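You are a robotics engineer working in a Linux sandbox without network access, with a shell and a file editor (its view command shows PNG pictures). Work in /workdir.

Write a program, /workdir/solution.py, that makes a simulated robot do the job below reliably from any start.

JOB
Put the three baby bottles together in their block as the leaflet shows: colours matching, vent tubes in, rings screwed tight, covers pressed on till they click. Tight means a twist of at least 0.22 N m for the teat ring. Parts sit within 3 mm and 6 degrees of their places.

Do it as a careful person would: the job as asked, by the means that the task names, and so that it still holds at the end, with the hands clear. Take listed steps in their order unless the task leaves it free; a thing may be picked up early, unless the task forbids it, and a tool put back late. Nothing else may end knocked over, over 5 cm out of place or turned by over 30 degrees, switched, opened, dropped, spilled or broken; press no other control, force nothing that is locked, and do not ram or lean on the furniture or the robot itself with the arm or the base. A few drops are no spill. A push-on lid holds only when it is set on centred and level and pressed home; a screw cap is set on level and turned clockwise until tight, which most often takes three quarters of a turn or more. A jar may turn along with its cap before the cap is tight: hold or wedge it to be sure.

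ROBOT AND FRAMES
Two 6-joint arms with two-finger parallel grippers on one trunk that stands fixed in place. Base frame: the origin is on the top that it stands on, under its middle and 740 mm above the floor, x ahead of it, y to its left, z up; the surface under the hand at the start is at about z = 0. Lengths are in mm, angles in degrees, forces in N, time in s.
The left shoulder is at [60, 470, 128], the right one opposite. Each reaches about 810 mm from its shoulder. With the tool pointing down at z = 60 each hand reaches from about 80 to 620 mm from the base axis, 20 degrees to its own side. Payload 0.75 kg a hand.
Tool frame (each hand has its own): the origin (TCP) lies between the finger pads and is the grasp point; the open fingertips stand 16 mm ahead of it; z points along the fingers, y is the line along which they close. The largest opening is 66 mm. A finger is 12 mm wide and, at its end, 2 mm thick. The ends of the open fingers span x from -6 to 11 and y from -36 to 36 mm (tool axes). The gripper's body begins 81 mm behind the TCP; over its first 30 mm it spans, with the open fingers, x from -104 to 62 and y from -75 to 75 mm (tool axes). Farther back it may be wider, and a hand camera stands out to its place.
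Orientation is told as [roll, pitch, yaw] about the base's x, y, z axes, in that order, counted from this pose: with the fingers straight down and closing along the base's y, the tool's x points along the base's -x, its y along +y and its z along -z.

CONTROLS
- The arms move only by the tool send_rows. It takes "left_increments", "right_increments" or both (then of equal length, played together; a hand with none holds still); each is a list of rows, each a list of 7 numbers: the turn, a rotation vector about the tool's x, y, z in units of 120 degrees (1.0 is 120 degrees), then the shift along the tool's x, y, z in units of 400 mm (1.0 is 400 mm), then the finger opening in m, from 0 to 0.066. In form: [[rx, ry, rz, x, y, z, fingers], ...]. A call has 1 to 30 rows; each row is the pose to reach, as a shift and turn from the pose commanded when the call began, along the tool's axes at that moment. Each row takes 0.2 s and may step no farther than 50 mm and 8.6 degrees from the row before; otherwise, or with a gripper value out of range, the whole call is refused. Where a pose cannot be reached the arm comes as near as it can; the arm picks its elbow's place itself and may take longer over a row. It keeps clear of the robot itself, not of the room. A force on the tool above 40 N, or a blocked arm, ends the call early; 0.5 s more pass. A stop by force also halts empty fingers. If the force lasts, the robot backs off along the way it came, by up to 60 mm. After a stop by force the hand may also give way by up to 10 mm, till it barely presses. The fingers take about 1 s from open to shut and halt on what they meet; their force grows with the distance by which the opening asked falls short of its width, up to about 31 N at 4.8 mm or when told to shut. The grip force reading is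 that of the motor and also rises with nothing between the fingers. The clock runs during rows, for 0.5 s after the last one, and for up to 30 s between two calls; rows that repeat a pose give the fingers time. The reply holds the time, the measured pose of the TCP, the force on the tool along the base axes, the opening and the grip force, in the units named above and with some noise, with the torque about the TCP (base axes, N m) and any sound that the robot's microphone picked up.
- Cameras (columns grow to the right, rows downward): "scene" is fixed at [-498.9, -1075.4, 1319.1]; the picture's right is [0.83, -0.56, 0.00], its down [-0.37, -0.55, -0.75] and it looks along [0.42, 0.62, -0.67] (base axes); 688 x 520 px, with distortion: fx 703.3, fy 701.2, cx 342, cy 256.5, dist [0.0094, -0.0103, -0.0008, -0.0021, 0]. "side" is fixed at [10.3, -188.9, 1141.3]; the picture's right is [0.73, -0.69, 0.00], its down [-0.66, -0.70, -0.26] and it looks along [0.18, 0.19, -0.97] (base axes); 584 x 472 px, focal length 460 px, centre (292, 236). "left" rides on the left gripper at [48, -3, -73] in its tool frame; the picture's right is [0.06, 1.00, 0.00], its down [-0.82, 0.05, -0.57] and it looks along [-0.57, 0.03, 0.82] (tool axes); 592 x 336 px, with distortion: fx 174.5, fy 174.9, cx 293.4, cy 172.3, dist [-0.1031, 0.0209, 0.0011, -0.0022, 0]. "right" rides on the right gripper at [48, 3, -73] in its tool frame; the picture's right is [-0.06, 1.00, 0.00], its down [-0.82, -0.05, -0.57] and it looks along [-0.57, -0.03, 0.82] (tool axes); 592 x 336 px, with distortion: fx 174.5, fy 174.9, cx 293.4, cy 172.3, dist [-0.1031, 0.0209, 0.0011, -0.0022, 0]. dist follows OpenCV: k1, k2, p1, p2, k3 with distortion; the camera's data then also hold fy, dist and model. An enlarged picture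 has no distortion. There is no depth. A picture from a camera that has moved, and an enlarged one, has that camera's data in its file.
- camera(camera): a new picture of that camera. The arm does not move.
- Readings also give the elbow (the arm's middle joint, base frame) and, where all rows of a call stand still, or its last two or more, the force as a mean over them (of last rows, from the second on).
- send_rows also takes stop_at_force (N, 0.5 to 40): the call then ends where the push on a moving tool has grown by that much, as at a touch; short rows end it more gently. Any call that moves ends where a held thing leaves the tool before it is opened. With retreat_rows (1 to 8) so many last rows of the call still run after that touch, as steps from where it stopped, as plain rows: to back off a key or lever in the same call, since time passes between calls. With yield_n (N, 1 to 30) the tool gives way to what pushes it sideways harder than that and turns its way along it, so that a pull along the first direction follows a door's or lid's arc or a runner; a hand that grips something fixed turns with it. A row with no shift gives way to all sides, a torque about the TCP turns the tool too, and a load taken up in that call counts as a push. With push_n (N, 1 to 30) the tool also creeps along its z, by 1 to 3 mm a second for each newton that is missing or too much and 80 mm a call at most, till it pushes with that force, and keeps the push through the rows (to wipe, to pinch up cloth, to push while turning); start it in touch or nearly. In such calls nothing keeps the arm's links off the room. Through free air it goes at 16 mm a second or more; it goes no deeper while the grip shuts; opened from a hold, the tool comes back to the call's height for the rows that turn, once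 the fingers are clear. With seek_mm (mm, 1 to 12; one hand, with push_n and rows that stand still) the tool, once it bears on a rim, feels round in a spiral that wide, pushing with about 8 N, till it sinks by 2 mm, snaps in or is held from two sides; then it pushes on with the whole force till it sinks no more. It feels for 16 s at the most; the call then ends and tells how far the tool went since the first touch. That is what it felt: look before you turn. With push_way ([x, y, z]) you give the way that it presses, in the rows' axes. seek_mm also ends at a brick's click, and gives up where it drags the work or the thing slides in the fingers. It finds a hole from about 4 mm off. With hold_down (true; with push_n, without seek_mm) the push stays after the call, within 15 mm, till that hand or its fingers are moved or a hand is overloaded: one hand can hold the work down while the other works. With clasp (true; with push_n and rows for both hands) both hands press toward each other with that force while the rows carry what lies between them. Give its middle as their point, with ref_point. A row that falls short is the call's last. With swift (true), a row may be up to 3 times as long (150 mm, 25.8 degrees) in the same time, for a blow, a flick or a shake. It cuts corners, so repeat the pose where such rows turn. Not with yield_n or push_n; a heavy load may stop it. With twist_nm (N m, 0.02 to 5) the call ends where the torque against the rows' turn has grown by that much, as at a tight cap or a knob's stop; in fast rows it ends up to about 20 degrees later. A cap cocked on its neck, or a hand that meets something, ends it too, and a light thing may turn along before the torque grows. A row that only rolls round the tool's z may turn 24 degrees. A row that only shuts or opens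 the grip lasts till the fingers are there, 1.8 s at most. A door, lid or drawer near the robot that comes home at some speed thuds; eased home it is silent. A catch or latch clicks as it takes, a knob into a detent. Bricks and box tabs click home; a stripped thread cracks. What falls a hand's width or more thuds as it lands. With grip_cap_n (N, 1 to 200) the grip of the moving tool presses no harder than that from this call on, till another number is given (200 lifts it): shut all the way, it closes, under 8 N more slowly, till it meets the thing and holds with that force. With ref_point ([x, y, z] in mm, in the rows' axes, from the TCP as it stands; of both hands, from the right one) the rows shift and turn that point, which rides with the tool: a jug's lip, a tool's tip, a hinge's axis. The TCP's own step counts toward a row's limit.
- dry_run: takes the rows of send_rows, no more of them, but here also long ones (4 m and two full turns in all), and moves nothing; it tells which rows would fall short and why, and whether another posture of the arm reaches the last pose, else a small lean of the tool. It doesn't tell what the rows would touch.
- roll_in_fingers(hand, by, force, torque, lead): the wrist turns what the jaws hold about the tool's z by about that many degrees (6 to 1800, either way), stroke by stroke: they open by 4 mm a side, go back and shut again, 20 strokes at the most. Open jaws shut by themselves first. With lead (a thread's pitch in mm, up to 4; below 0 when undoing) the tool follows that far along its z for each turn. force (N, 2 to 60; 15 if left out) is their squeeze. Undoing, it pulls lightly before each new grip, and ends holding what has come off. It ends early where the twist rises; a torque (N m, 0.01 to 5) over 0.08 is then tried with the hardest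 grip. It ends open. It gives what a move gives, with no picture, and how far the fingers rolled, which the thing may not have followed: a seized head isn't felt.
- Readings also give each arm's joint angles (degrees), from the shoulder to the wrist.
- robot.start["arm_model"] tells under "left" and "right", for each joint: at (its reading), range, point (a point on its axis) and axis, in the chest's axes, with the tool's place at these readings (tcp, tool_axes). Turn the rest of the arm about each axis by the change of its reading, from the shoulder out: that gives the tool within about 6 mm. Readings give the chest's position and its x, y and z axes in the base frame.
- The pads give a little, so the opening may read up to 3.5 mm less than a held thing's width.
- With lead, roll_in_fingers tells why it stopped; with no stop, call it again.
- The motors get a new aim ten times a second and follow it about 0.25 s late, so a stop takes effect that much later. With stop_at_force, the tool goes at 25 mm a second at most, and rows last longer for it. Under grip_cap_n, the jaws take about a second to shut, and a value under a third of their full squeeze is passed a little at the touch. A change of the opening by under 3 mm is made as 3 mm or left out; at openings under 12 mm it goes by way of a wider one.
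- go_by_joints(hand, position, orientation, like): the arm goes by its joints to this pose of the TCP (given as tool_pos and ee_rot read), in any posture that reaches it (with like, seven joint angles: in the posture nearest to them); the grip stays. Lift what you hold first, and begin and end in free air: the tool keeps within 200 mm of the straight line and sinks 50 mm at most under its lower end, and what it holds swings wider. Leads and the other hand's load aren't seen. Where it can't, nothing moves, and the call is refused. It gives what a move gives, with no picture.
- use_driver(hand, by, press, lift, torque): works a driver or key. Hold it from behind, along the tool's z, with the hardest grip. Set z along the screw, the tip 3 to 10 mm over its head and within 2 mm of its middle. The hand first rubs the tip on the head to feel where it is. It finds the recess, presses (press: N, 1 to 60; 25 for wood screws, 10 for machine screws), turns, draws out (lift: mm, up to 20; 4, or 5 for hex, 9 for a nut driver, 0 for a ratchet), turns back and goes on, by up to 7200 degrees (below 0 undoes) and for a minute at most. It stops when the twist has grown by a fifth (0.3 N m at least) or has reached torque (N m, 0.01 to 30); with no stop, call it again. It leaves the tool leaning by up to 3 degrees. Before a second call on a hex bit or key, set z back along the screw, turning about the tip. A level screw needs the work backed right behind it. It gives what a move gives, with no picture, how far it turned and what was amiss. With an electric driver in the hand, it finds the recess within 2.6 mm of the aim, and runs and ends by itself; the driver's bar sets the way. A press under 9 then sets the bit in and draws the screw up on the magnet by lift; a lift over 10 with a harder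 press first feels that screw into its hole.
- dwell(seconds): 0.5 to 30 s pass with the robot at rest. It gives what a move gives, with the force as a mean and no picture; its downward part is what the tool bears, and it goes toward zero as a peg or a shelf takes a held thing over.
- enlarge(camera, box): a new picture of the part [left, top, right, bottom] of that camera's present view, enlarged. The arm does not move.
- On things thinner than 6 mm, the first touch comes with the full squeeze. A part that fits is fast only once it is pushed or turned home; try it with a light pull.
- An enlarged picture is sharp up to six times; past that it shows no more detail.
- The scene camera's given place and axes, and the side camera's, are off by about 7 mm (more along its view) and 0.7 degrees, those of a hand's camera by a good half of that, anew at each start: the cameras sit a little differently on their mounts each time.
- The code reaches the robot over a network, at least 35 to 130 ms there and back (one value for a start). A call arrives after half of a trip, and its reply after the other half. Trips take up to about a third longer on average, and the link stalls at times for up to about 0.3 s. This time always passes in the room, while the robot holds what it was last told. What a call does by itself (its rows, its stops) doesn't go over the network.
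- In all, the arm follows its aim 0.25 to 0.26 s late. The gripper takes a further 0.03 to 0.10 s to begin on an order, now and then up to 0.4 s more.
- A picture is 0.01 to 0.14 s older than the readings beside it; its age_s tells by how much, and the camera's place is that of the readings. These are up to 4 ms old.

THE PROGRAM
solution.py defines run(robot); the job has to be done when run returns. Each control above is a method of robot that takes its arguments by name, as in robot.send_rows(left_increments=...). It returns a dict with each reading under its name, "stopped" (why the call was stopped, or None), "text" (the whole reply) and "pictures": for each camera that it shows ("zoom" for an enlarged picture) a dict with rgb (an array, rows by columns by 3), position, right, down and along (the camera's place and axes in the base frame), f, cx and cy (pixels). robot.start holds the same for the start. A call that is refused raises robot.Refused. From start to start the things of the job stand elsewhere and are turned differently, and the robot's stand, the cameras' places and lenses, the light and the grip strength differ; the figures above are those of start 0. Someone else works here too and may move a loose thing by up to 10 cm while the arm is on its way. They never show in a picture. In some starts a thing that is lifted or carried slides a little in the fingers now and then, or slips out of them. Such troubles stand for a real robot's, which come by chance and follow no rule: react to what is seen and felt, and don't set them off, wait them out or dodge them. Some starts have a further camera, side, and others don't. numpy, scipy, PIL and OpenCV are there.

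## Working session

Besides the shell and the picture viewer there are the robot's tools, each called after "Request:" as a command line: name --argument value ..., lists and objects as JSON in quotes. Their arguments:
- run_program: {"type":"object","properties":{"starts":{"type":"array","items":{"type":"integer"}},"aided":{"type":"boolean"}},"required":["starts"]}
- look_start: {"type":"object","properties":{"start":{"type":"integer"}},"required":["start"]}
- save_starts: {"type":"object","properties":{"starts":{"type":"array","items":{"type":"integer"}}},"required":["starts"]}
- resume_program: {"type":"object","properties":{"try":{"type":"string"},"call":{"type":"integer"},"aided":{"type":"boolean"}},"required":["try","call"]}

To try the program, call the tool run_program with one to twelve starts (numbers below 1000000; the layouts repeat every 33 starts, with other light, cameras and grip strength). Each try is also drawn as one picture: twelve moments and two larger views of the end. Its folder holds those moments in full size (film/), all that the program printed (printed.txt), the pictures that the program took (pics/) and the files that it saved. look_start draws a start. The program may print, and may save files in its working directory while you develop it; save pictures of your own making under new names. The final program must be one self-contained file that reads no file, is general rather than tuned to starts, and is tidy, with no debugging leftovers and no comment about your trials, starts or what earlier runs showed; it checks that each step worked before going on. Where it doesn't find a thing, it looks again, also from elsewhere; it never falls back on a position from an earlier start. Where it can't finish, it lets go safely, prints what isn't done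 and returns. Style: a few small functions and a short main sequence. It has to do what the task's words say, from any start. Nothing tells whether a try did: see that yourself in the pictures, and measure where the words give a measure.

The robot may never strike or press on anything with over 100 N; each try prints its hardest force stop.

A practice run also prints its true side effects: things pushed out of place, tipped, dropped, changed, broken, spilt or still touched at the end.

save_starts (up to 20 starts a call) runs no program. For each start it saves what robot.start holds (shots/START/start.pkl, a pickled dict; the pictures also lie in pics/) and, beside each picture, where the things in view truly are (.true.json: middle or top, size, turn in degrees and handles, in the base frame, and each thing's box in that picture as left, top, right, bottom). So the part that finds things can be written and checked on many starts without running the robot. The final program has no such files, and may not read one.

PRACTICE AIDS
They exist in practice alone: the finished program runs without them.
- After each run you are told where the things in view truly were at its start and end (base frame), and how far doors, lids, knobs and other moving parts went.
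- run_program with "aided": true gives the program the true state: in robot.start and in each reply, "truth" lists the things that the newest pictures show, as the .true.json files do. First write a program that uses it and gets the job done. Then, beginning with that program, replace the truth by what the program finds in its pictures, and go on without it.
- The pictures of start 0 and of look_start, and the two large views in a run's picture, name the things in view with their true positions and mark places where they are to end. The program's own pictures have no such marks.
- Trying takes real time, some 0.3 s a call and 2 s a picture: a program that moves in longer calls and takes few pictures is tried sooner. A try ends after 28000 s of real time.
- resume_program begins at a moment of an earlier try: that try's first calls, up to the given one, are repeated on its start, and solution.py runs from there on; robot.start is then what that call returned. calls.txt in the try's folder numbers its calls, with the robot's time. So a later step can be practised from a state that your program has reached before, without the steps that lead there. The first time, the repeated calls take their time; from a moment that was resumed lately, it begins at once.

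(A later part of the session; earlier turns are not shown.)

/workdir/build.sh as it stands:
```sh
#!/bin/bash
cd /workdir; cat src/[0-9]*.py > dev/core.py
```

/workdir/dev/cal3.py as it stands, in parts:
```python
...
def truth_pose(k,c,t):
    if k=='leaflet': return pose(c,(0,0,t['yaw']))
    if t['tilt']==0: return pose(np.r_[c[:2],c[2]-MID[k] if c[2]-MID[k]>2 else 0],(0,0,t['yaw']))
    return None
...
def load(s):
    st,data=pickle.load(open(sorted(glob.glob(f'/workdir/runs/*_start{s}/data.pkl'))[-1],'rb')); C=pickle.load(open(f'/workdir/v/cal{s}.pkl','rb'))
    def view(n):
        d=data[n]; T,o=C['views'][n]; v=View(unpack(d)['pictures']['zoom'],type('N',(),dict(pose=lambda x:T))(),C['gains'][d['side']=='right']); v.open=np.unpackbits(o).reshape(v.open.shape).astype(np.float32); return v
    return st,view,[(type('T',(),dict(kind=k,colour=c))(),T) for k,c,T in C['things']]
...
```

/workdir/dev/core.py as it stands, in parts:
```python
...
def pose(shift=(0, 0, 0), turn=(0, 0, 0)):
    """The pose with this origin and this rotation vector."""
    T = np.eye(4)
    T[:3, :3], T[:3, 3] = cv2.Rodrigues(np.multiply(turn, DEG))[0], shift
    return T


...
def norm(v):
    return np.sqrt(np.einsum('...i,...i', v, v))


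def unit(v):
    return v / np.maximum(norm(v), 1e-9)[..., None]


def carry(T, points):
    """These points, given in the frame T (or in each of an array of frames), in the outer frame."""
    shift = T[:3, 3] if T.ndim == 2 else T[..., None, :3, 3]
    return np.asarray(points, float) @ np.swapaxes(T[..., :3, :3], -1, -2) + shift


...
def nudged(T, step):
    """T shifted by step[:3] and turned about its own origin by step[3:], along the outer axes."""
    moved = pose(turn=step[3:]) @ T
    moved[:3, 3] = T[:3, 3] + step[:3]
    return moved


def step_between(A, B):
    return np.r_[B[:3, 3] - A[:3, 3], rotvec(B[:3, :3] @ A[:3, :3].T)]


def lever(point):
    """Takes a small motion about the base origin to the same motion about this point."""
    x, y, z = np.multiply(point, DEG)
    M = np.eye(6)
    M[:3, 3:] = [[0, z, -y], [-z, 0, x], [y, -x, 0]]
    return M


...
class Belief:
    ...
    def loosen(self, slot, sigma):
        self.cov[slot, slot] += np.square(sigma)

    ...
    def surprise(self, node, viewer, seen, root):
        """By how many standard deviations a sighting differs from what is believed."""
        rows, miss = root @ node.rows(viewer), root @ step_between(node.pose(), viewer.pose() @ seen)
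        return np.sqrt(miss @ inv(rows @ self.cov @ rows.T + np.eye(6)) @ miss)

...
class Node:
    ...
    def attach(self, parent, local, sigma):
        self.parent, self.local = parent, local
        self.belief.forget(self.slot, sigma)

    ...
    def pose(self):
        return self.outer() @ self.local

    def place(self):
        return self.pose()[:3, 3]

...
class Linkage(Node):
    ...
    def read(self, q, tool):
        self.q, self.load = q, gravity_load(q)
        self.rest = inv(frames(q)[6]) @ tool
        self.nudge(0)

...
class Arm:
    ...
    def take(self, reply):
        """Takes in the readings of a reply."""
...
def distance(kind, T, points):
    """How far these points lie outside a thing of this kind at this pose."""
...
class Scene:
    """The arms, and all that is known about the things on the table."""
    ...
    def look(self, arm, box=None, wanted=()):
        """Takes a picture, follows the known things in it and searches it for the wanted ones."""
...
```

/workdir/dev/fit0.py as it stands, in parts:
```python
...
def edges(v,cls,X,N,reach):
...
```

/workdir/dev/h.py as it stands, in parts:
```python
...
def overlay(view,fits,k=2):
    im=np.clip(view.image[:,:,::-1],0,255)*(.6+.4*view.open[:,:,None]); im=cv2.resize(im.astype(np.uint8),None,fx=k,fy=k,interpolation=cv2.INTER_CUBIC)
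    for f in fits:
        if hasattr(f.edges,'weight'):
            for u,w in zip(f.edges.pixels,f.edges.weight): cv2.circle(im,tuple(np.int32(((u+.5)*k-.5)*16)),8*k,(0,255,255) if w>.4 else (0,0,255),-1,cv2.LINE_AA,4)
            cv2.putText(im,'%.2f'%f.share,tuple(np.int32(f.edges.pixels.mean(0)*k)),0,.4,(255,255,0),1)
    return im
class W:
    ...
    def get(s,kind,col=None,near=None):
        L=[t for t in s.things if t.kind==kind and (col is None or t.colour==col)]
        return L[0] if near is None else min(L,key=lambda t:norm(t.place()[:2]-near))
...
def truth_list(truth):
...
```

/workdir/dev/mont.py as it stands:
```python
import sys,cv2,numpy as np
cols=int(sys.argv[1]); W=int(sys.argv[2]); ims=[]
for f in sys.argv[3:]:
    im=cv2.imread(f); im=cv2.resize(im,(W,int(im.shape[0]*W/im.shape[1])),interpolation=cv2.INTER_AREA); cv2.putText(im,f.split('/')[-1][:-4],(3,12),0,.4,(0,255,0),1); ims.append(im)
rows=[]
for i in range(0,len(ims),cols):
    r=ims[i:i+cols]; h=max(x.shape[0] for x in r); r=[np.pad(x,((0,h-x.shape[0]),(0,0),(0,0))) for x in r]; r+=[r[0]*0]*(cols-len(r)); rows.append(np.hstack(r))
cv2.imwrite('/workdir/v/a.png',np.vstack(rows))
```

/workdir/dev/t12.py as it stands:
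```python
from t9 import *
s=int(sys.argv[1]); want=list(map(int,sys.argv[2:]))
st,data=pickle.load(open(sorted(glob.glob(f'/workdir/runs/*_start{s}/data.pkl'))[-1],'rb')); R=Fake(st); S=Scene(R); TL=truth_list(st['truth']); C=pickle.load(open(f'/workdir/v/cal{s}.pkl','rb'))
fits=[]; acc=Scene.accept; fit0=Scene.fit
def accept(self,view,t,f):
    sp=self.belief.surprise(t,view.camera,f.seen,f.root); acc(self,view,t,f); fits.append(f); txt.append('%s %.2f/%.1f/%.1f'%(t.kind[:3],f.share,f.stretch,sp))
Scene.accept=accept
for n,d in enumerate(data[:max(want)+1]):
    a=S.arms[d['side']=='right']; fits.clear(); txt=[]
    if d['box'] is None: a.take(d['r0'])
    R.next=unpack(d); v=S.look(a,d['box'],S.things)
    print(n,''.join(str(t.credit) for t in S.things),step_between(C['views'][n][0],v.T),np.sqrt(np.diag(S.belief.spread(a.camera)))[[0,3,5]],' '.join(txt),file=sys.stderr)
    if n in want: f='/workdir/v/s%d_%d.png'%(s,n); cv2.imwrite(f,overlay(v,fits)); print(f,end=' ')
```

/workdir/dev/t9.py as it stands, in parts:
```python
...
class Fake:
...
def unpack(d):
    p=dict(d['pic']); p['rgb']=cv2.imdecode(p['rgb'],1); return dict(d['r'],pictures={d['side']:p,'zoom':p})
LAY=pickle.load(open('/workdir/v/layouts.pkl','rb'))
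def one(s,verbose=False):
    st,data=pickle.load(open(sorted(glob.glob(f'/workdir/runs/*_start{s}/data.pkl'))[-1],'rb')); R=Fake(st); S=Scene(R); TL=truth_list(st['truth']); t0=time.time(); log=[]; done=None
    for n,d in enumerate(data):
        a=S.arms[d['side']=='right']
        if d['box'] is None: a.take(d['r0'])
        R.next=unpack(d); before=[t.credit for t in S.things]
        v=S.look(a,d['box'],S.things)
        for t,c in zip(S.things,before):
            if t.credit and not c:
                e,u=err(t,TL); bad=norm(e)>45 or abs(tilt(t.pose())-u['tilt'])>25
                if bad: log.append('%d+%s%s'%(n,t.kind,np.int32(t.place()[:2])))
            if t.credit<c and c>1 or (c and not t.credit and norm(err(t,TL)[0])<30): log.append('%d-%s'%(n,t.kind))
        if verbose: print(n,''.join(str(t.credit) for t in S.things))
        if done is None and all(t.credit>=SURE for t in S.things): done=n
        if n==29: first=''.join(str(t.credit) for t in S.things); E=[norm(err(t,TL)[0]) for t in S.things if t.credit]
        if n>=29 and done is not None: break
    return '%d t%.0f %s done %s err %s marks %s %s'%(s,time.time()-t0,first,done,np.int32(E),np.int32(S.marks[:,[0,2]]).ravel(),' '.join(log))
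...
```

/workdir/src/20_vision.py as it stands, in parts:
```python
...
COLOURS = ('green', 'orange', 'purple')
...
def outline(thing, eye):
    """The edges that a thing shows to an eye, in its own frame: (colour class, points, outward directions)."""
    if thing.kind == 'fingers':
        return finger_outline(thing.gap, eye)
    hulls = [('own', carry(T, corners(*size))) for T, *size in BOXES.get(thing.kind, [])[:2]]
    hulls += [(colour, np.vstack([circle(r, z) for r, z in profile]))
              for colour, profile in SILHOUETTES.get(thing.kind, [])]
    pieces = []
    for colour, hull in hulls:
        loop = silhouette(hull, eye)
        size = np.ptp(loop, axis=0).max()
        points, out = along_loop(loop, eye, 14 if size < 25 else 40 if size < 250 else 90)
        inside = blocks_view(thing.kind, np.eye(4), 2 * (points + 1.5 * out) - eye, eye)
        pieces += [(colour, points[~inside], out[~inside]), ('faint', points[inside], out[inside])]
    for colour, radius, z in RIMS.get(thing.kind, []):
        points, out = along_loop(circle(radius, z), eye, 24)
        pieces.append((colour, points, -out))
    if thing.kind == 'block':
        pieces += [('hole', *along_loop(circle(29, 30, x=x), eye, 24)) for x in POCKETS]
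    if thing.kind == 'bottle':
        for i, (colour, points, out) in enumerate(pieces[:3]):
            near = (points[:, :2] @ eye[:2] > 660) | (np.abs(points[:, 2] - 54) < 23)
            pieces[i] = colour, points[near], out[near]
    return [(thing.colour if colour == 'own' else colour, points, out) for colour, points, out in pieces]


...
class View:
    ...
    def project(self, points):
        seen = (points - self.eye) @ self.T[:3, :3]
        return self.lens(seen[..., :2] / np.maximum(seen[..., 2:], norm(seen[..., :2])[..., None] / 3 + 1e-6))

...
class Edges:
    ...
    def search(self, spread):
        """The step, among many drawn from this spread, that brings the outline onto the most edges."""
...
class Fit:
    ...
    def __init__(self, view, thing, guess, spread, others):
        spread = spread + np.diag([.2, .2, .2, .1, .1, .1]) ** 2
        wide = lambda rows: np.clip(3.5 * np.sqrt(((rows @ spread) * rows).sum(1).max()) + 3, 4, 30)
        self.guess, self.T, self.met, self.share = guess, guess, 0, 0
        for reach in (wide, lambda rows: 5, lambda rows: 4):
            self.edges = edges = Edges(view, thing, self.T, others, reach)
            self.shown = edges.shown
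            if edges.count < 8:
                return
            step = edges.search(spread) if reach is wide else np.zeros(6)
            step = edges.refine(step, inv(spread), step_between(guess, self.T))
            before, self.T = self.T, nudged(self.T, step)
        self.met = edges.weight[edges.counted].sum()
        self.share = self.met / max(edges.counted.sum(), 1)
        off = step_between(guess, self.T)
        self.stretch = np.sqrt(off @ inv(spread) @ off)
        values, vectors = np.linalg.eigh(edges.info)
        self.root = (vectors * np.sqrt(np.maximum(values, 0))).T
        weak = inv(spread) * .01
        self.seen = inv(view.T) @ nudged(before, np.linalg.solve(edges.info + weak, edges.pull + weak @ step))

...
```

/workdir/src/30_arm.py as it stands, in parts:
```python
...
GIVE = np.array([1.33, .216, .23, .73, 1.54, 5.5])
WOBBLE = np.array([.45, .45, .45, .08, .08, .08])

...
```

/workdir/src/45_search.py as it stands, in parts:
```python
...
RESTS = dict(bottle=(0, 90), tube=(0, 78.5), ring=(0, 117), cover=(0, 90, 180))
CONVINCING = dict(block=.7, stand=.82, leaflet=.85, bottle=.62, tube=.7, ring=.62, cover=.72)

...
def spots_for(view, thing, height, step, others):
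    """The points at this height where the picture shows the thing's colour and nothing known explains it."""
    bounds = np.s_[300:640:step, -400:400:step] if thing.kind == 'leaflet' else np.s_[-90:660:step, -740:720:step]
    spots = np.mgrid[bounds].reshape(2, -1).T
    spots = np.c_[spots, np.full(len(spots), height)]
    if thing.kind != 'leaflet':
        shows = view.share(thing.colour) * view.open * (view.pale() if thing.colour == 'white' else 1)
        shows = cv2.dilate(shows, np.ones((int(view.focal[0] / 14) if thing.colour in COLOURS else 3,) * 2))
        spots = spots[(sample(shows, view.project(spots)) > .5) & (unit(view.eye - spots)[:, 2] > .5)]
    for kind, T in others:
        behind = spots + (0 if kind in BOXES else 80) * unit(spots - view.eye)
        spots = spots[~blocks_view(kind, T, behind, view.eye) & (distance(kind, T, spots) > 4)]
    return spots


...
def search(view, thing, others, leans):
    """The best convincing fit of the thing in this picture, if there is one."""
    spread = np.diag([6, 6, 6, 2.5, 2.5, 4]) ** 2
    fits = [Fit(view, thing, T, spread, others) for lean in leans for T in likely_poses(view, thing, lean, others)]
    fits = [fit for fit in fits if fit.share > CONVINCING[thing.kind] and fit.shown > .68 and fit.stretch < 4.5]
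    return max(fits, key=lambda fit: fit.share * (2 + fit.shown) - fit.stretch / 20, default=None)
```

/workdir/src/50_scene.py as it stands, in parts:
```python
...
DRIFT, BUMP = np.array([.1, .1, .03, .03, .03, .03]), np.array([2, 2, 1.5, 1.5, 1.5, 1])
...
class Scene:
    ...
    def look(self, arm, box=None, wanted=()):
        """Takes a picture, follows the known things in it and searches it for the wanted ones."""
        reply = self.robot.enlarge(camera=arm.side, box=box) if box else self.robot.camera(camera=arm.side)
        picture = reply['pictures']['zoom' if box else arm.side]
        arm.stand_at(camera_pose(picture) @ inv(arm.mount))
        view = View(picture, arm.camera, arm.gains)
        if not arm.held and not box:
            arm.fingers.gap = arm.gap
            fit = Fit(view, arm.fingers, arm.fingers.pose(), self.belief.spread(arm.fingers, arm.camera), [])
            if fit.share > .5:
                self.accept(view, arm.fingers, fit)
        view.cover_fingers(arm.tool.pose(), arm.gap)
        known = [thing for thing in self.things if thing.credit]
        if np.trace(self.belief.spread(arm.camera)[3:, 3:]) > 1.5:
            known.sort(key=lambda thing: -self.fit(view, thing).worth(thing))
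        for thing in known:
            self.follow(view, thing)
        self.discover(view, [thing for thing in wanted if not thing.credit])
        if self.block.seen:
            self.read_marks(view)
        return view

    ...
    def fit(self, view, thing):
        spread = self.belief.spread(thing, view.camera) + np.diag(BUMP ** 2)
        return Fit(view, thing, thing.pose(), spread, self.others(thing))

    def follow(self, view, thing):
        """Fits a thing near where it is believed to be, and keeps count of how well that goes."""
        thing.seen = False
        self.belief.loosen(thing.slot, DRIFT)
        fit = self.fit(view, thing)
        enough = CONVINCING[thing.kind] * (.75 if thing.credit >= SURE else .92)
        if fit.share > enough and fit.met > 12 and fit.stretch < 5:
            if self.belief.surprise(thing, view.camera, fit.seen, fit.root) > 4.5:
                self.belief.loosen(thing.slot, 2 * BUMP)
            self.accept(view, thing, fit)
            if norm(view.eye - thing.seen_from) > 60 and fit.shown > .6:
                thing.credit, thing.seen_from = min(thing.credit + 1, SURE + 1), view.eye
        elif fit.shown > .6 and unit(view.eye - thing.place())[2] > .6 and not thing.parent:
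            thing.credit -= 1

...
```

```bash
cd /workdir/dev; cat > t14.py <<'E'
from cal3 import *
def resect(v,TH):
    for it in range(3):
        A=[];b=[];ks=[]
        for t,T in TH:
            f=Fit(v,t,T,np.diag([3,3,2,1.,1.,1.])**2,[(o.kind,U) for o,U in TH if o is not t])
            if not f.met or f.share<CONVINCING[t.kind]*.85 or f.met<12 or t.kind=='leaflet': continue
            S=f.root@np.diag([.4,.4,.1,.05,.05,.3])**2@f.root.T+np.eye(6); Wt=inv(np.linalg.cholesky(S))
            A.append(-Wt@f.root@lever(T[:3,3]-v.eye)); b.append(Wt@f.root@step_between(T,v.T@f.seen)); ks.append(t.kind)
        if len(A)<2: return None
        J=np.vstack(A); y=np.concatenate(b); H=J.T@J+np.diag([.01]*3+[.3]*3); x=np.linalg.solve(H,J.T@y); v.T=nudged(v.T,x); v.eye=v.T[:3,3]
    return ks,norm((y-J@x).reshape(-1,6)),np.sqrt(np.diag(inv(H)))
s=int(sys.argv[1]); st,view,TH=load(s); TL=truth_list(st['truth'])
TT=[(t,truth_pose(k,c,u)) for (t,_),(k,col,c,u) in zip(TH,[x for x in TL if truth_pose(x[0],x[2],x[3]) is not None])]
for n in range(int(sys.argv[2]),int(sys.argv[3])):
    v=view(n); T0=v.T; r=resect(v,TT)
    if r: print(n,step_between(T0,v.T),r[2][[0,3]],' '.join('%s%.0f'%(k[:2],c) for k,c in zip(*r[:2])))
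E
export OMP_NUM_THREADS=1 OPENBLAS_NUM_THREADS=1; python3 t14.py 10 0 45
```

```text
0 [-0.2 -0.  -1.8 -0.2  0.   0.1] [1.1 0.1] bl3 bo3 tu1 ri1 st3
1 [ 0.1 -1.8 -2.8 -0.  -0.1  0. ] [0.9 0.1] bl6 bo3 tu3 st5
3 [-4.7 -5.6 -0.8  0.4 -0.5  0.6] [1.3 0.4] bo1 st2
4 [-1.1 -1.8 -0.2  0.1 -0.2 -0.1] [0.8 0.3] bo1 st1
6 [ 0.5  0.2 -0.9 -0.1  0.1 -0.1] [0.7 0.1] bl4 tu2 bo2 tu3 ri1 st1
7 [-0.1  0.2 -0.5 -0.1 -0.  -0. ] [0.6 0.1] bl6 tu3 bo2 tu1 st3
9 [ 2.3 -0.4  0.9  0.   0.4  0.1] [1.  0.1] bl4 tu1 bo1 co2 co1 ri2 co2 st2
10 [ 0.9 -1.2  1.5  0.3  0.1 -0.1] [0.8 0.1] bl5 tu1 bo2 ri2
11 [ 1.8 -0.5  1.1  0.1  0.3 -0.1] [0.8 0.1] bl5 tu1 bo2 ri2 st3
12 [ 0.8 -1.3 -0.2  0.   0.1  0. ] [0.7 0. ] bl5 bo2 tu2 bo5 tu3 bo5 co2 ri2 co3 ri3 co3 st4
13 [ 1.6  0.8 -2.8 -0.4  0.2  0.1] [1.1 0.2] tu4 tu1 bo3
14 [ 3.7  2.3  1.1 -0.2  0.5 -0.4] [0.8 0.1] bo2 tu3 tu2 bo4 st7
15 [ 4.4 -0.7  2.   0.2  0.8 -0. ] [1.9 0.2] bl4 ri3 co1 ri2 co1
17 [ 3.1 -0.3  0.6  0.2  0.5 -0. ] [1.3 0.1] bl5 ri0 co1 ri3 co2
18 [-0.6  1.3  3.3 -0.3  0.1 -0.1] [2.4 0.2] bl2 ri2 co1 co1 ri2
20 [-0.3  0.4  0.3 -0.   0.1 -0. ] [1.3 0.2] ri1 co1 co1 ri3
21 [-4.5 -1.1 -1.8  0.3 -0.7 -0.1] [1.2 0.1] bl3 tu2 bo4 bo2 ri3 co1 co2 co2
22 [-2.3  2.1  0.5 -0.2 -0.3 -0.2] [2.  0.3] ri1 co1 co1 co1
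23 [-0.5  1.  -0.4 -0.  -0.  -0. ] [0.8 0.1] bl3 tu4 bo2 bo3 co1 ri2 co1
24 [ 2.  -0.7 -0.6  0.1  0.3  0.1] [1.2 0.1] bl4 bo2 tu1 bo3 tu2 co1 ri2 st3
25 [ 2.1 -1.4 -0.   0.2  0.3  0.1] [1.2 0.2] bl5 bo3 co1 ri2
26 [-2.2 -2.3 -3.8  0.6 -0.2 -0.2] [1.7 0.4] bl3 bo3
27 [ 2.   0.6  0.8  0.   0.3 -0. ] [1.  0.1] bl4 bo5 bo4 tu2 bo2 ri3 ri4 co2 ri2 co2 st2
28 [-0.7  2.   0.3 -0.1  0.  -0.1] [1.3 0.2] ri1 co1 ri1 co1 co1
33 [ 0.8 -1.8  2.2  0.2 -0.  -0.1] [0.9 0.1] bo2 bo1 co1 ri1 st3
34 [ 0.8 -2.4 -0.7  0.   0.1 -0.1] [0.8 0.1] bo3 bo3 st4
36 [-3.2 -1.5 -1.5  0.2 -0.5 -0. ] [2.1 0.3] bo2 tu2 st2
37 [-7.7 -3.7 -1.   0.4 -1.1 -0.1] [2.3 0.3] bl1 st2
38 [-1.4  0.1 -0.7 -0.1 -0.1 -0.3] [1.3 0.2] bo2 tu3 st2
39 [ 1.3 -1.2  0.3  0.1  0.2 -0. ] [0.7 0.1] bl3 tu1 bo3 tu1 bo2 co2 ri3 co1 ri3
40 [ 1.6 -1.6 -0.3  0.1  0.3 -0.1] [0.7 0.1] bl2 tu1 bo2 tu2 bo2
41 [ 1.3 -0.9  0.7  0.1  0.2 -0.1] [1.  0.1] bl2 bo2 co1 co2 ri1
42 [-0.6 -0.6 -0.7  0.1 -0.1 -0. ] [0.7 0.1] bl4 tu1 bo5 tu2 bo2 ri1 co1 st2
43 [-0.9 -0.4 -2.9  0.  -0.4 -0.1] [0.7 0.1] bl4 tu1 bo3 tu1 bo2 co1
44 [ 0.9 -0.4 -1.2 -0.   0.   0. ] [1.1 0.2] tu1 bo1
```

```bash
cd /workdir/dev; cat > t15.py <<'E'
from cal3 import *
def go(arg):
    s,wob,k=arg; core.WOBBLE[:]=[wob[0]]*3+[wob[1]]*3
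    st,data=pickle.load(open(sorted(glob.glob(f'/workdir/runs/*_start{s}/data.pkl'))[-1],'rb')); R=Fake(st); S=Scene(R); TL=truth_list(st['truth'])
    free=list(S.things); P=[]; rec=[]
    for kk,col,c,t in TL:
        th=[x for x in free if x.kind==kk and col in(None,x.colour)][0]; free.remove(th); T=truth_pose(kk,c,t)
        if T is not None: th.attach(None,T,[6,6,.4,.2,.2,2] if kk!='leaflet' else [8,8,2,1,1,2]); P.append((th,T))
    def accept(view,t,f):
        f.root=f.root*k
        if t.kind not in('fingers','leaflet'):
            if first[0] and n>12:
                c=carry(t.pose(),MIDDLE[t.kind]*UP); e=carry(f.T,MIDDLE[t.kind]*UP)-c; ray=unit(c-view.eye); rec.append((norm(np.cross(e,ray)),S.belief.surprise(t,view.camera,f.seen,f.root)))
            first[0]=False
        Scene.accept(S,view,t,f)
    S.accept=accept
    for n,d in enumerate(data):
        for th,T in P: th.credit=3
        a=S.arms[d['side']=='right']; first=[d['box'] is None]
        if d['box'] is None: a.take(d['r0'])
        R.next=unpack(d); S.look(a,d['box'])
    E=np.array([carry(th.pose(),MIDDLE[th.kind]*UP)-carry(T,MIDDLE[th.kind]*UP) for th,T in P if th.kind!='leaflet']); X=np.array([T[:2,3] for th,T in P if th.kind!='leaflet'])
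    J=np.vstack([np.c_[np.ones(len(X)),0*X[:,0],-X[:,1]],np.c_[0*X[:,0],np.ones(len(X)),X[:,0]]]); y=E[:,:2].T.ravel(); r=y-J@np.linalg.lstsq(J,y,rcond=None)[0]
    return rec,r
if __name__=='__main__':
    from multiprocessing import Pool
    cv2.setNumThreads(1); p=Pool(2)
    for wob,k in(((.45,.08),1),((.45,.08),.6),((.7,.2),.6),((1.2,.35),.6),((.45,.2),.6)):
        o=p.map(go,[(s,wob,k) for s in(0,2,3,6,8,10)]); X=np.vstack([x[0] for x in o]); r=np.concatenate([x[1] for x in o])
        print(wob,k,'pred',np.percentile(X[:,0],[50,90]).round(2).tolist(),'surprise',np.percentile(X[:,1],[50,90]),'map rms %.2f'%r.std(),flush=True)
E
export OMP_NUM_THREADS=1 OPENBLAS_NUM_THREADS=1; python3 t15.py
```

```text
(0.45, 0.08) 1 pred [2.4, 7.37] surprise [2.7 4.1] map rms 1.45
(0.45, 0.08) 0.6 pred [2.18, 5.06] surprise [2.1 3. ] map rms 0.89
(0.7, 0.2) 0.6 pred [2.23, 5.07] surprise [2.  2.9] map rms 1.00
(1.2, 0.35) 0.6 pred [2.56, 5.54] surprise [1.9 2.6] map rms 0.95
(0.45, 0.2) 0.6 pred [2.43, 5.42] surprise [2.  2.9] map rms 0.98
```

```bash
cd /workdir; python3 - <<'E'
p='src/20_vision.py'; s=open(p).read()
s=s.replace("self.root = (vectors * np.sqrt(np.maximum(values, 0))).T","self.root = .6 * (vectors * np.sqrt(np.maximum(values, 0))).T")
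open(p,'w').write(s)
p='src/30_arm.py'; s=open(p).read()
s=s.replace("[.45, .45, .45, .08, .08, .08]","[.5, .5, .5, .12, .12, .12]")
open(p,'w').write(s)
p='src/45_search.py'; s=open(p).read()
s=s.replace("(unit(view.eye - spots)[:, 2] > .5)","(unit(view.eye - spots)[:, 2] > .6)")
s=s.replace("and fit.shown > .68 and","and fit.shown > (.5 if thing.kind == 'leaflet' else .68) and")
open(p,'w').write(s)
p='src/50_scene.py'; s=open(p).read()
s=s.replace("""        known = [thing for thing in self.things if thing.credit]
""","""        for thing in self.things:
            thing.seen = False
        known = [thing for thing in self.things if thing.credit and norm(thing.place() - view.eye) < 650]
""").replace("""        thing.seen = False
        self.belief.loosen(thing.slot, DRIFT)""","""        self.belief.loosen(thing.slot, DRIFT)""").replace("> 4.5:","> 4:")
open(p,'w').write(s)
p='dev/t9.py'; s=open(p).read()
s=s.replace("    for n,d in enumerate(data):\n        a=S","    data=reorder(data)\n    for n,d in enumerate(data):\n        a=S").replace("def one(","def reorder(data): return sorted(data,key=lambda d:(d['rnd'],d['side'],[3,2,1,0,4].index(d['k'])))\ndef one(")
open(p,'w').write(s)
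p='dev/t12.py'; s=open(p).read()
s=s.replace("for n,d in enumerate(data[:max(want)+1]):","ids={id(d):i for i,d in enumerate(data)}\nfor n,d in enumerate(reorder(data)[:max(want)+1]):").replace("C['views'][n]","C['views'][ids[id(d)]]")
open(p,'w').write(s)
E
./build.sh; cd dev; export OMP_NUM_THREADS=1 OPENBLAS_NUM_THREADS=1; python3 t9.py 0 1 2 3 4 5 6 7 8 9 10
```

```text
0 t14 332321311333312 done 45 err [5 3 7 3 3 3 4 3 4 4 3 5 4 2 5] marks [ 88   0   0   0   0 100] 30-bottle 32-bottle
1 t13 333230323333331 done 51 err [  3   5 171   3   4   3   2   3   5   3   4   3   4   2] marks [  0 163   0   0 159   0] 0+leaflet[534 -34] 6-bottle 12-bottle
2 t11 332330133332111 done 45 err [ 8  8 11  8  9  8  8  8  9 10  8  9 12  9] marks [136   0   0   0   0 115] 33-tube
3 t13 331201332333333 done 36 err [ 7 10  9  5  6  6  6  5  6  5  5  5  6  5] marks [ 43   0   0   0   0 119] 
4 t21 331232322333302 done 45 err [2 1 1 4 1 0 6 6 5 4 4 2 5 7] marks [132   0   0   0   0 135] 15-tube 36-tube
5 t14 331230231333333 done None err [3 2 4 3 3 4 5 3 3 4 3 3 1 3] marks [184   0   0   0   0 162] 
6 t15 333111133312221 done None err [3 2 6 2 3 1 8 6 5 3 8 2 7 2 6] marks [  0 170   0   0 144   0] 
7 t13 332032113333332 done 45 err [2 5 6 4 5 1 2 1 3 1 6 1 4 2] marks [108   0   0   0   0 105] 
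8 t15 331230233332331 done None err [4 6 7 4 3 3 3 3 4 3 8 3 8 3] marks [  0 158   0   0 132   0] 33-bottle 35-bottle
9 t20 331232333033232 done None err [3 2 4 0 3 2 3 4 4 3 2 3 1 3] marks [  0 187   0   0 182   0] 3+leaflet[545 -74] 15-tube
10 t13 332032312333323 done 42 err [3 6 8 3 7 2 1 0 3 1 4 1 5 0] marks [134   0   0   0   0 139] 3-tube
```

```bash
cd /workdir/dev; cat > t16.py <<'E'
from cal3 import *
ims=[]
for s,kind,col in((2,'bottle','purple'),(5,'bottle','purple'),(7,'bottle','green'),(8,'bottle','purple'),(1,'bottle','purple'),(0,'bottle','orange')):
    st,view,TH=load(s); t,T=[x for x in TH if x[0].kind==kind and x[0].colour==col][0]; row=[]
    for n in range(60):
        v=view(n); f=Fit(v,t,T,np.diag([2,2,2,1,1,1.])**2,[(o.kind,U) for o,U in TH if o is not t])
        if f.shown>.6 and unit(v.eye-T[:3,3])[2]>.6 and len(row)<8:
            g=search(v,t,[],[0]); u=v.project(carry(T,[(0,0,60)]))[0]*2; h=int(f.edges.scale*75*2); im=np.pad(overlay(v,[f]),((400,400),(400,400),(0,0)))[int(u[1])+400-h:int(u[1])+400+h,int(u[0])+400-h:int(u[0])+400+h]
            im=cv2.resize(im,(200,200),interpolation=cv2.INTER_AREA); cv2.putText(im,'%d/%d %.2f %s'%(s,n,f.share,'%.2f'%g.share if g else '-'),(3,14),0,.5,(0,255,0)); row.append(im)
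    ims.append(np.hstack(row+[np.zeros((200,200,3),np.uint8)]*(8-len(row))))
cv2.imwrite('/workdir/v/a.png',np.vstack(ims))
E
export OMP_NUM_THREADS=1 OPENBLAS_NUM_THREADS=1; python3 t16.py
```

```text
(no output)
```

View /workdir/v/a.png

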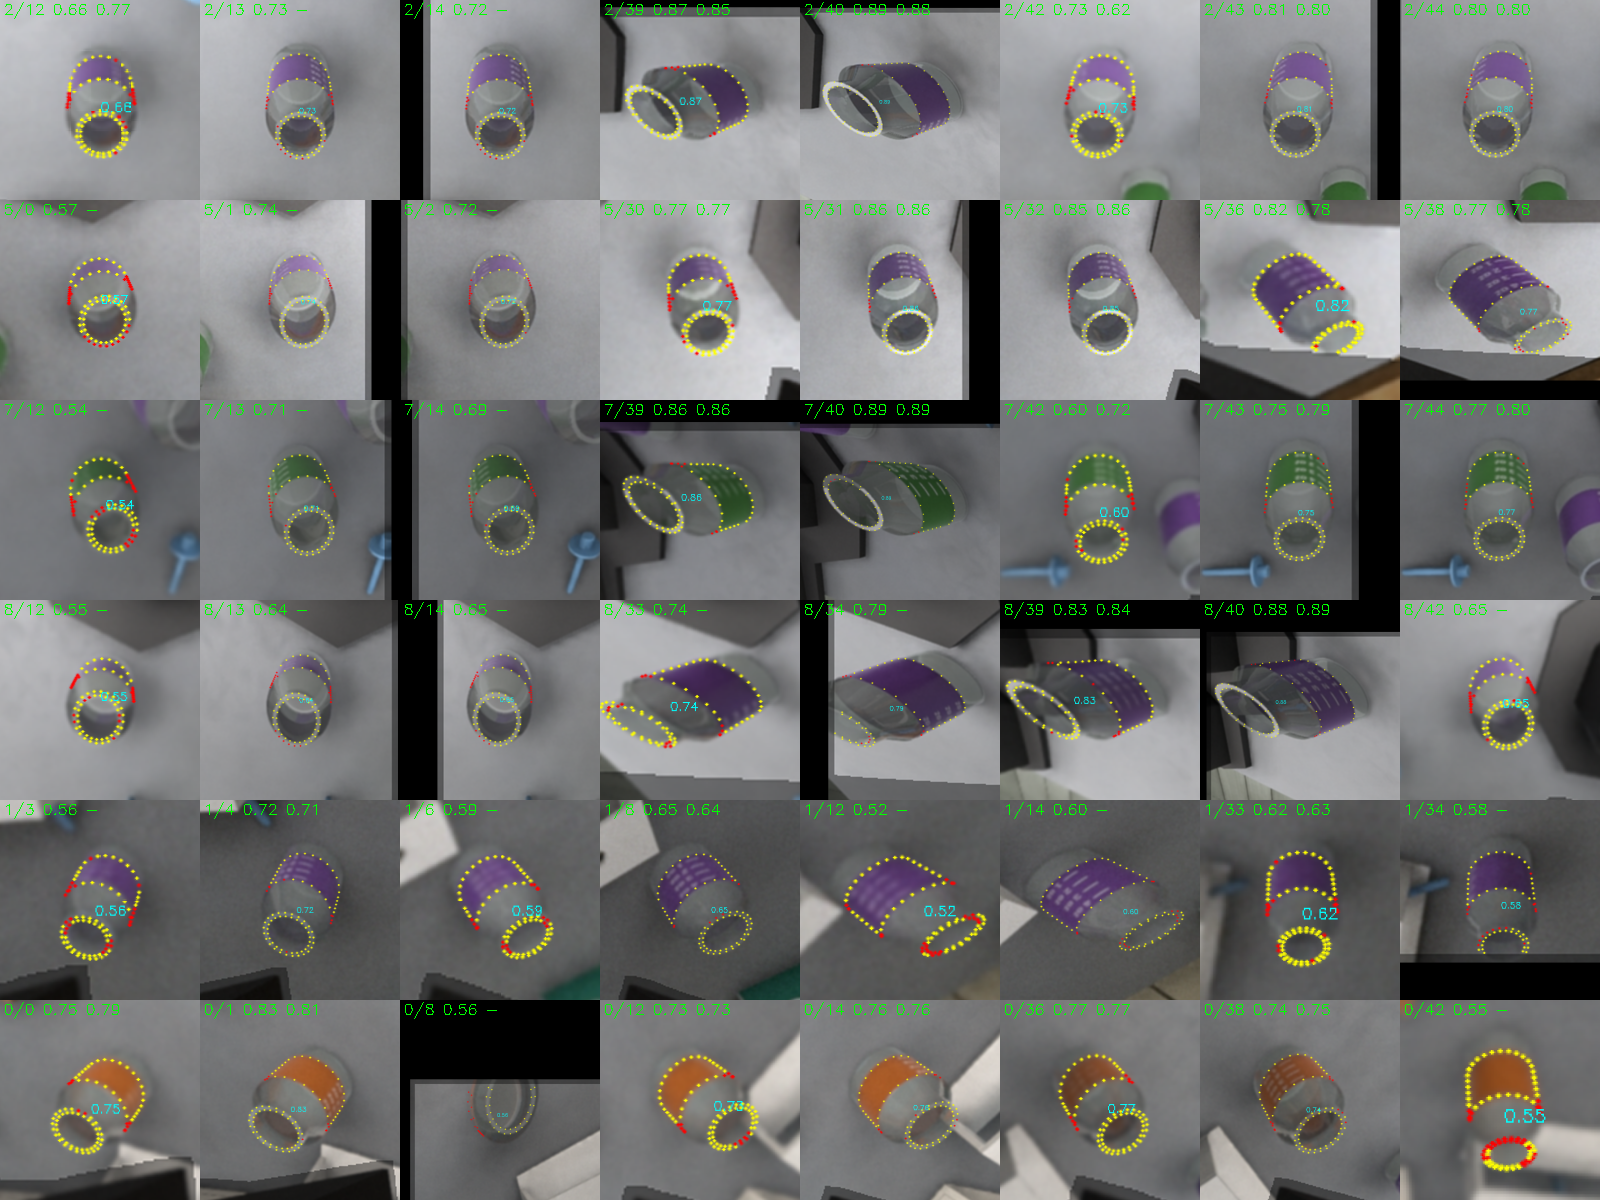

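```bash
cd /workdir; python3 - <<'E'
p='src/20_vision.py'; s=open(p).read()
s=s.replace("""            near = (points[:, :2] @ eye[:2] > 660) | (np.abs(points[:, 2] - 54) < 23)
""","""            side = (np.abs(points[:, 2] - 54) < 23) & (unit(eye - points)[:, 2] < .9)
            near = side | (points[:, :2] @ eye[:2] > 660 + 2 * norm(eye))
""")
open(p,'w').write(s)
p='src/45_search.py'; s=open(p).read()
s=s.replace("bottle=.62,","bottle=.58,")
s=s.replace("""        shows = cv2.dilate(shows, np.ones((int(view.focal[0] / 14) if thing.colour in COLOURS else 3,) * 2))
""","""        shows = cv2.dilate(shows, np.ones((int(view.focal[0] * dict(bottle=.17, ring=.08).get(thing.kind, .012)),) * 2))
""")
s=s.replace("(distance(kind, T, spots) > 4)]","(distance(kind, T, spots * (1, 1, .5)) > 4)]")
open(p,'w').write(s)
E
./build.sh; cd dev; export OMP_NUM_THREADS=1 OPENBLAS_NUM_THREADS=1; python3 t9.py 0 1 2 3 4 5 6 7 8 9 10;  python3 mont.py 2 800 $(python3 t12.py 4 15 2>/dev/null; python3 t12.py 9 15 2>/dev/null;python3 t12.py 10 3 2>/dev/null;python3 t12.py 2 33 2>/dev/null)
```

```text
0 t16 332321311333332 done 45 err [6 4 9 3 3 4 5 4 5 5 4 5 6 5 6] marks [ 88   0   0   0   0 100] 
1 t15 333233323333331 done 51 err [  3   5 171   3   4   6   3   2   3   5   3   4   4   4   3] marks [  0 163   0   0 159   0] 0+leaflet[535 -34]
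2 t12 332331133333121 done 45 err [ 8  8 11  8  9  6  8  8  8  9 10  9  9  8  9] marks [136   0   0   0   0 115] 
3 t13 331211332333333 done 36 err [ 7 10  9  5  4  6  5  6  5  6  5  5  5  5  5] marks [ 43   0   0   0   0 120] 
4 t18 331232322333332 done 45 err [2 3 3 4 2 0 6 6 5 4 4 3 5 3 7] marks [134   0   0   0   0 135] 
5 t14 331231231333333 done None err [3 3 4 3 3 2 4 4 3 2 4 3 3 3 3] marks [184   0   0   0   0 162] 
6 t15 333111133312221 done None err [3 2 7 2 3 1 8 6 5 3 7 2 7 2 5] marks [  0 170   0   0 144   0] 
7 t11 332132113333332 done 45 err [2 5 6 5 4 6 1 2 2 3 1 3 1 3 2] marks [110   0   0   0   0 105] 
8 t15 331231233333331 done None err [3 5 7 3 3 3 3 3 2 4 2 4 3 4 3] marks [  0 159   0   0 134   0] 
9 t24 321232333233202 done None err [3 1 4 0 2 1 3 3 3 1 3 1 3 3] marks [  0 187   0   0 182   0] 
10 t11 332132312333333 done 30 err [3 6 7 3 2 7 2 1 0 3 1 3 1 3 0] marks [120   0   0   0   0 120] 
```

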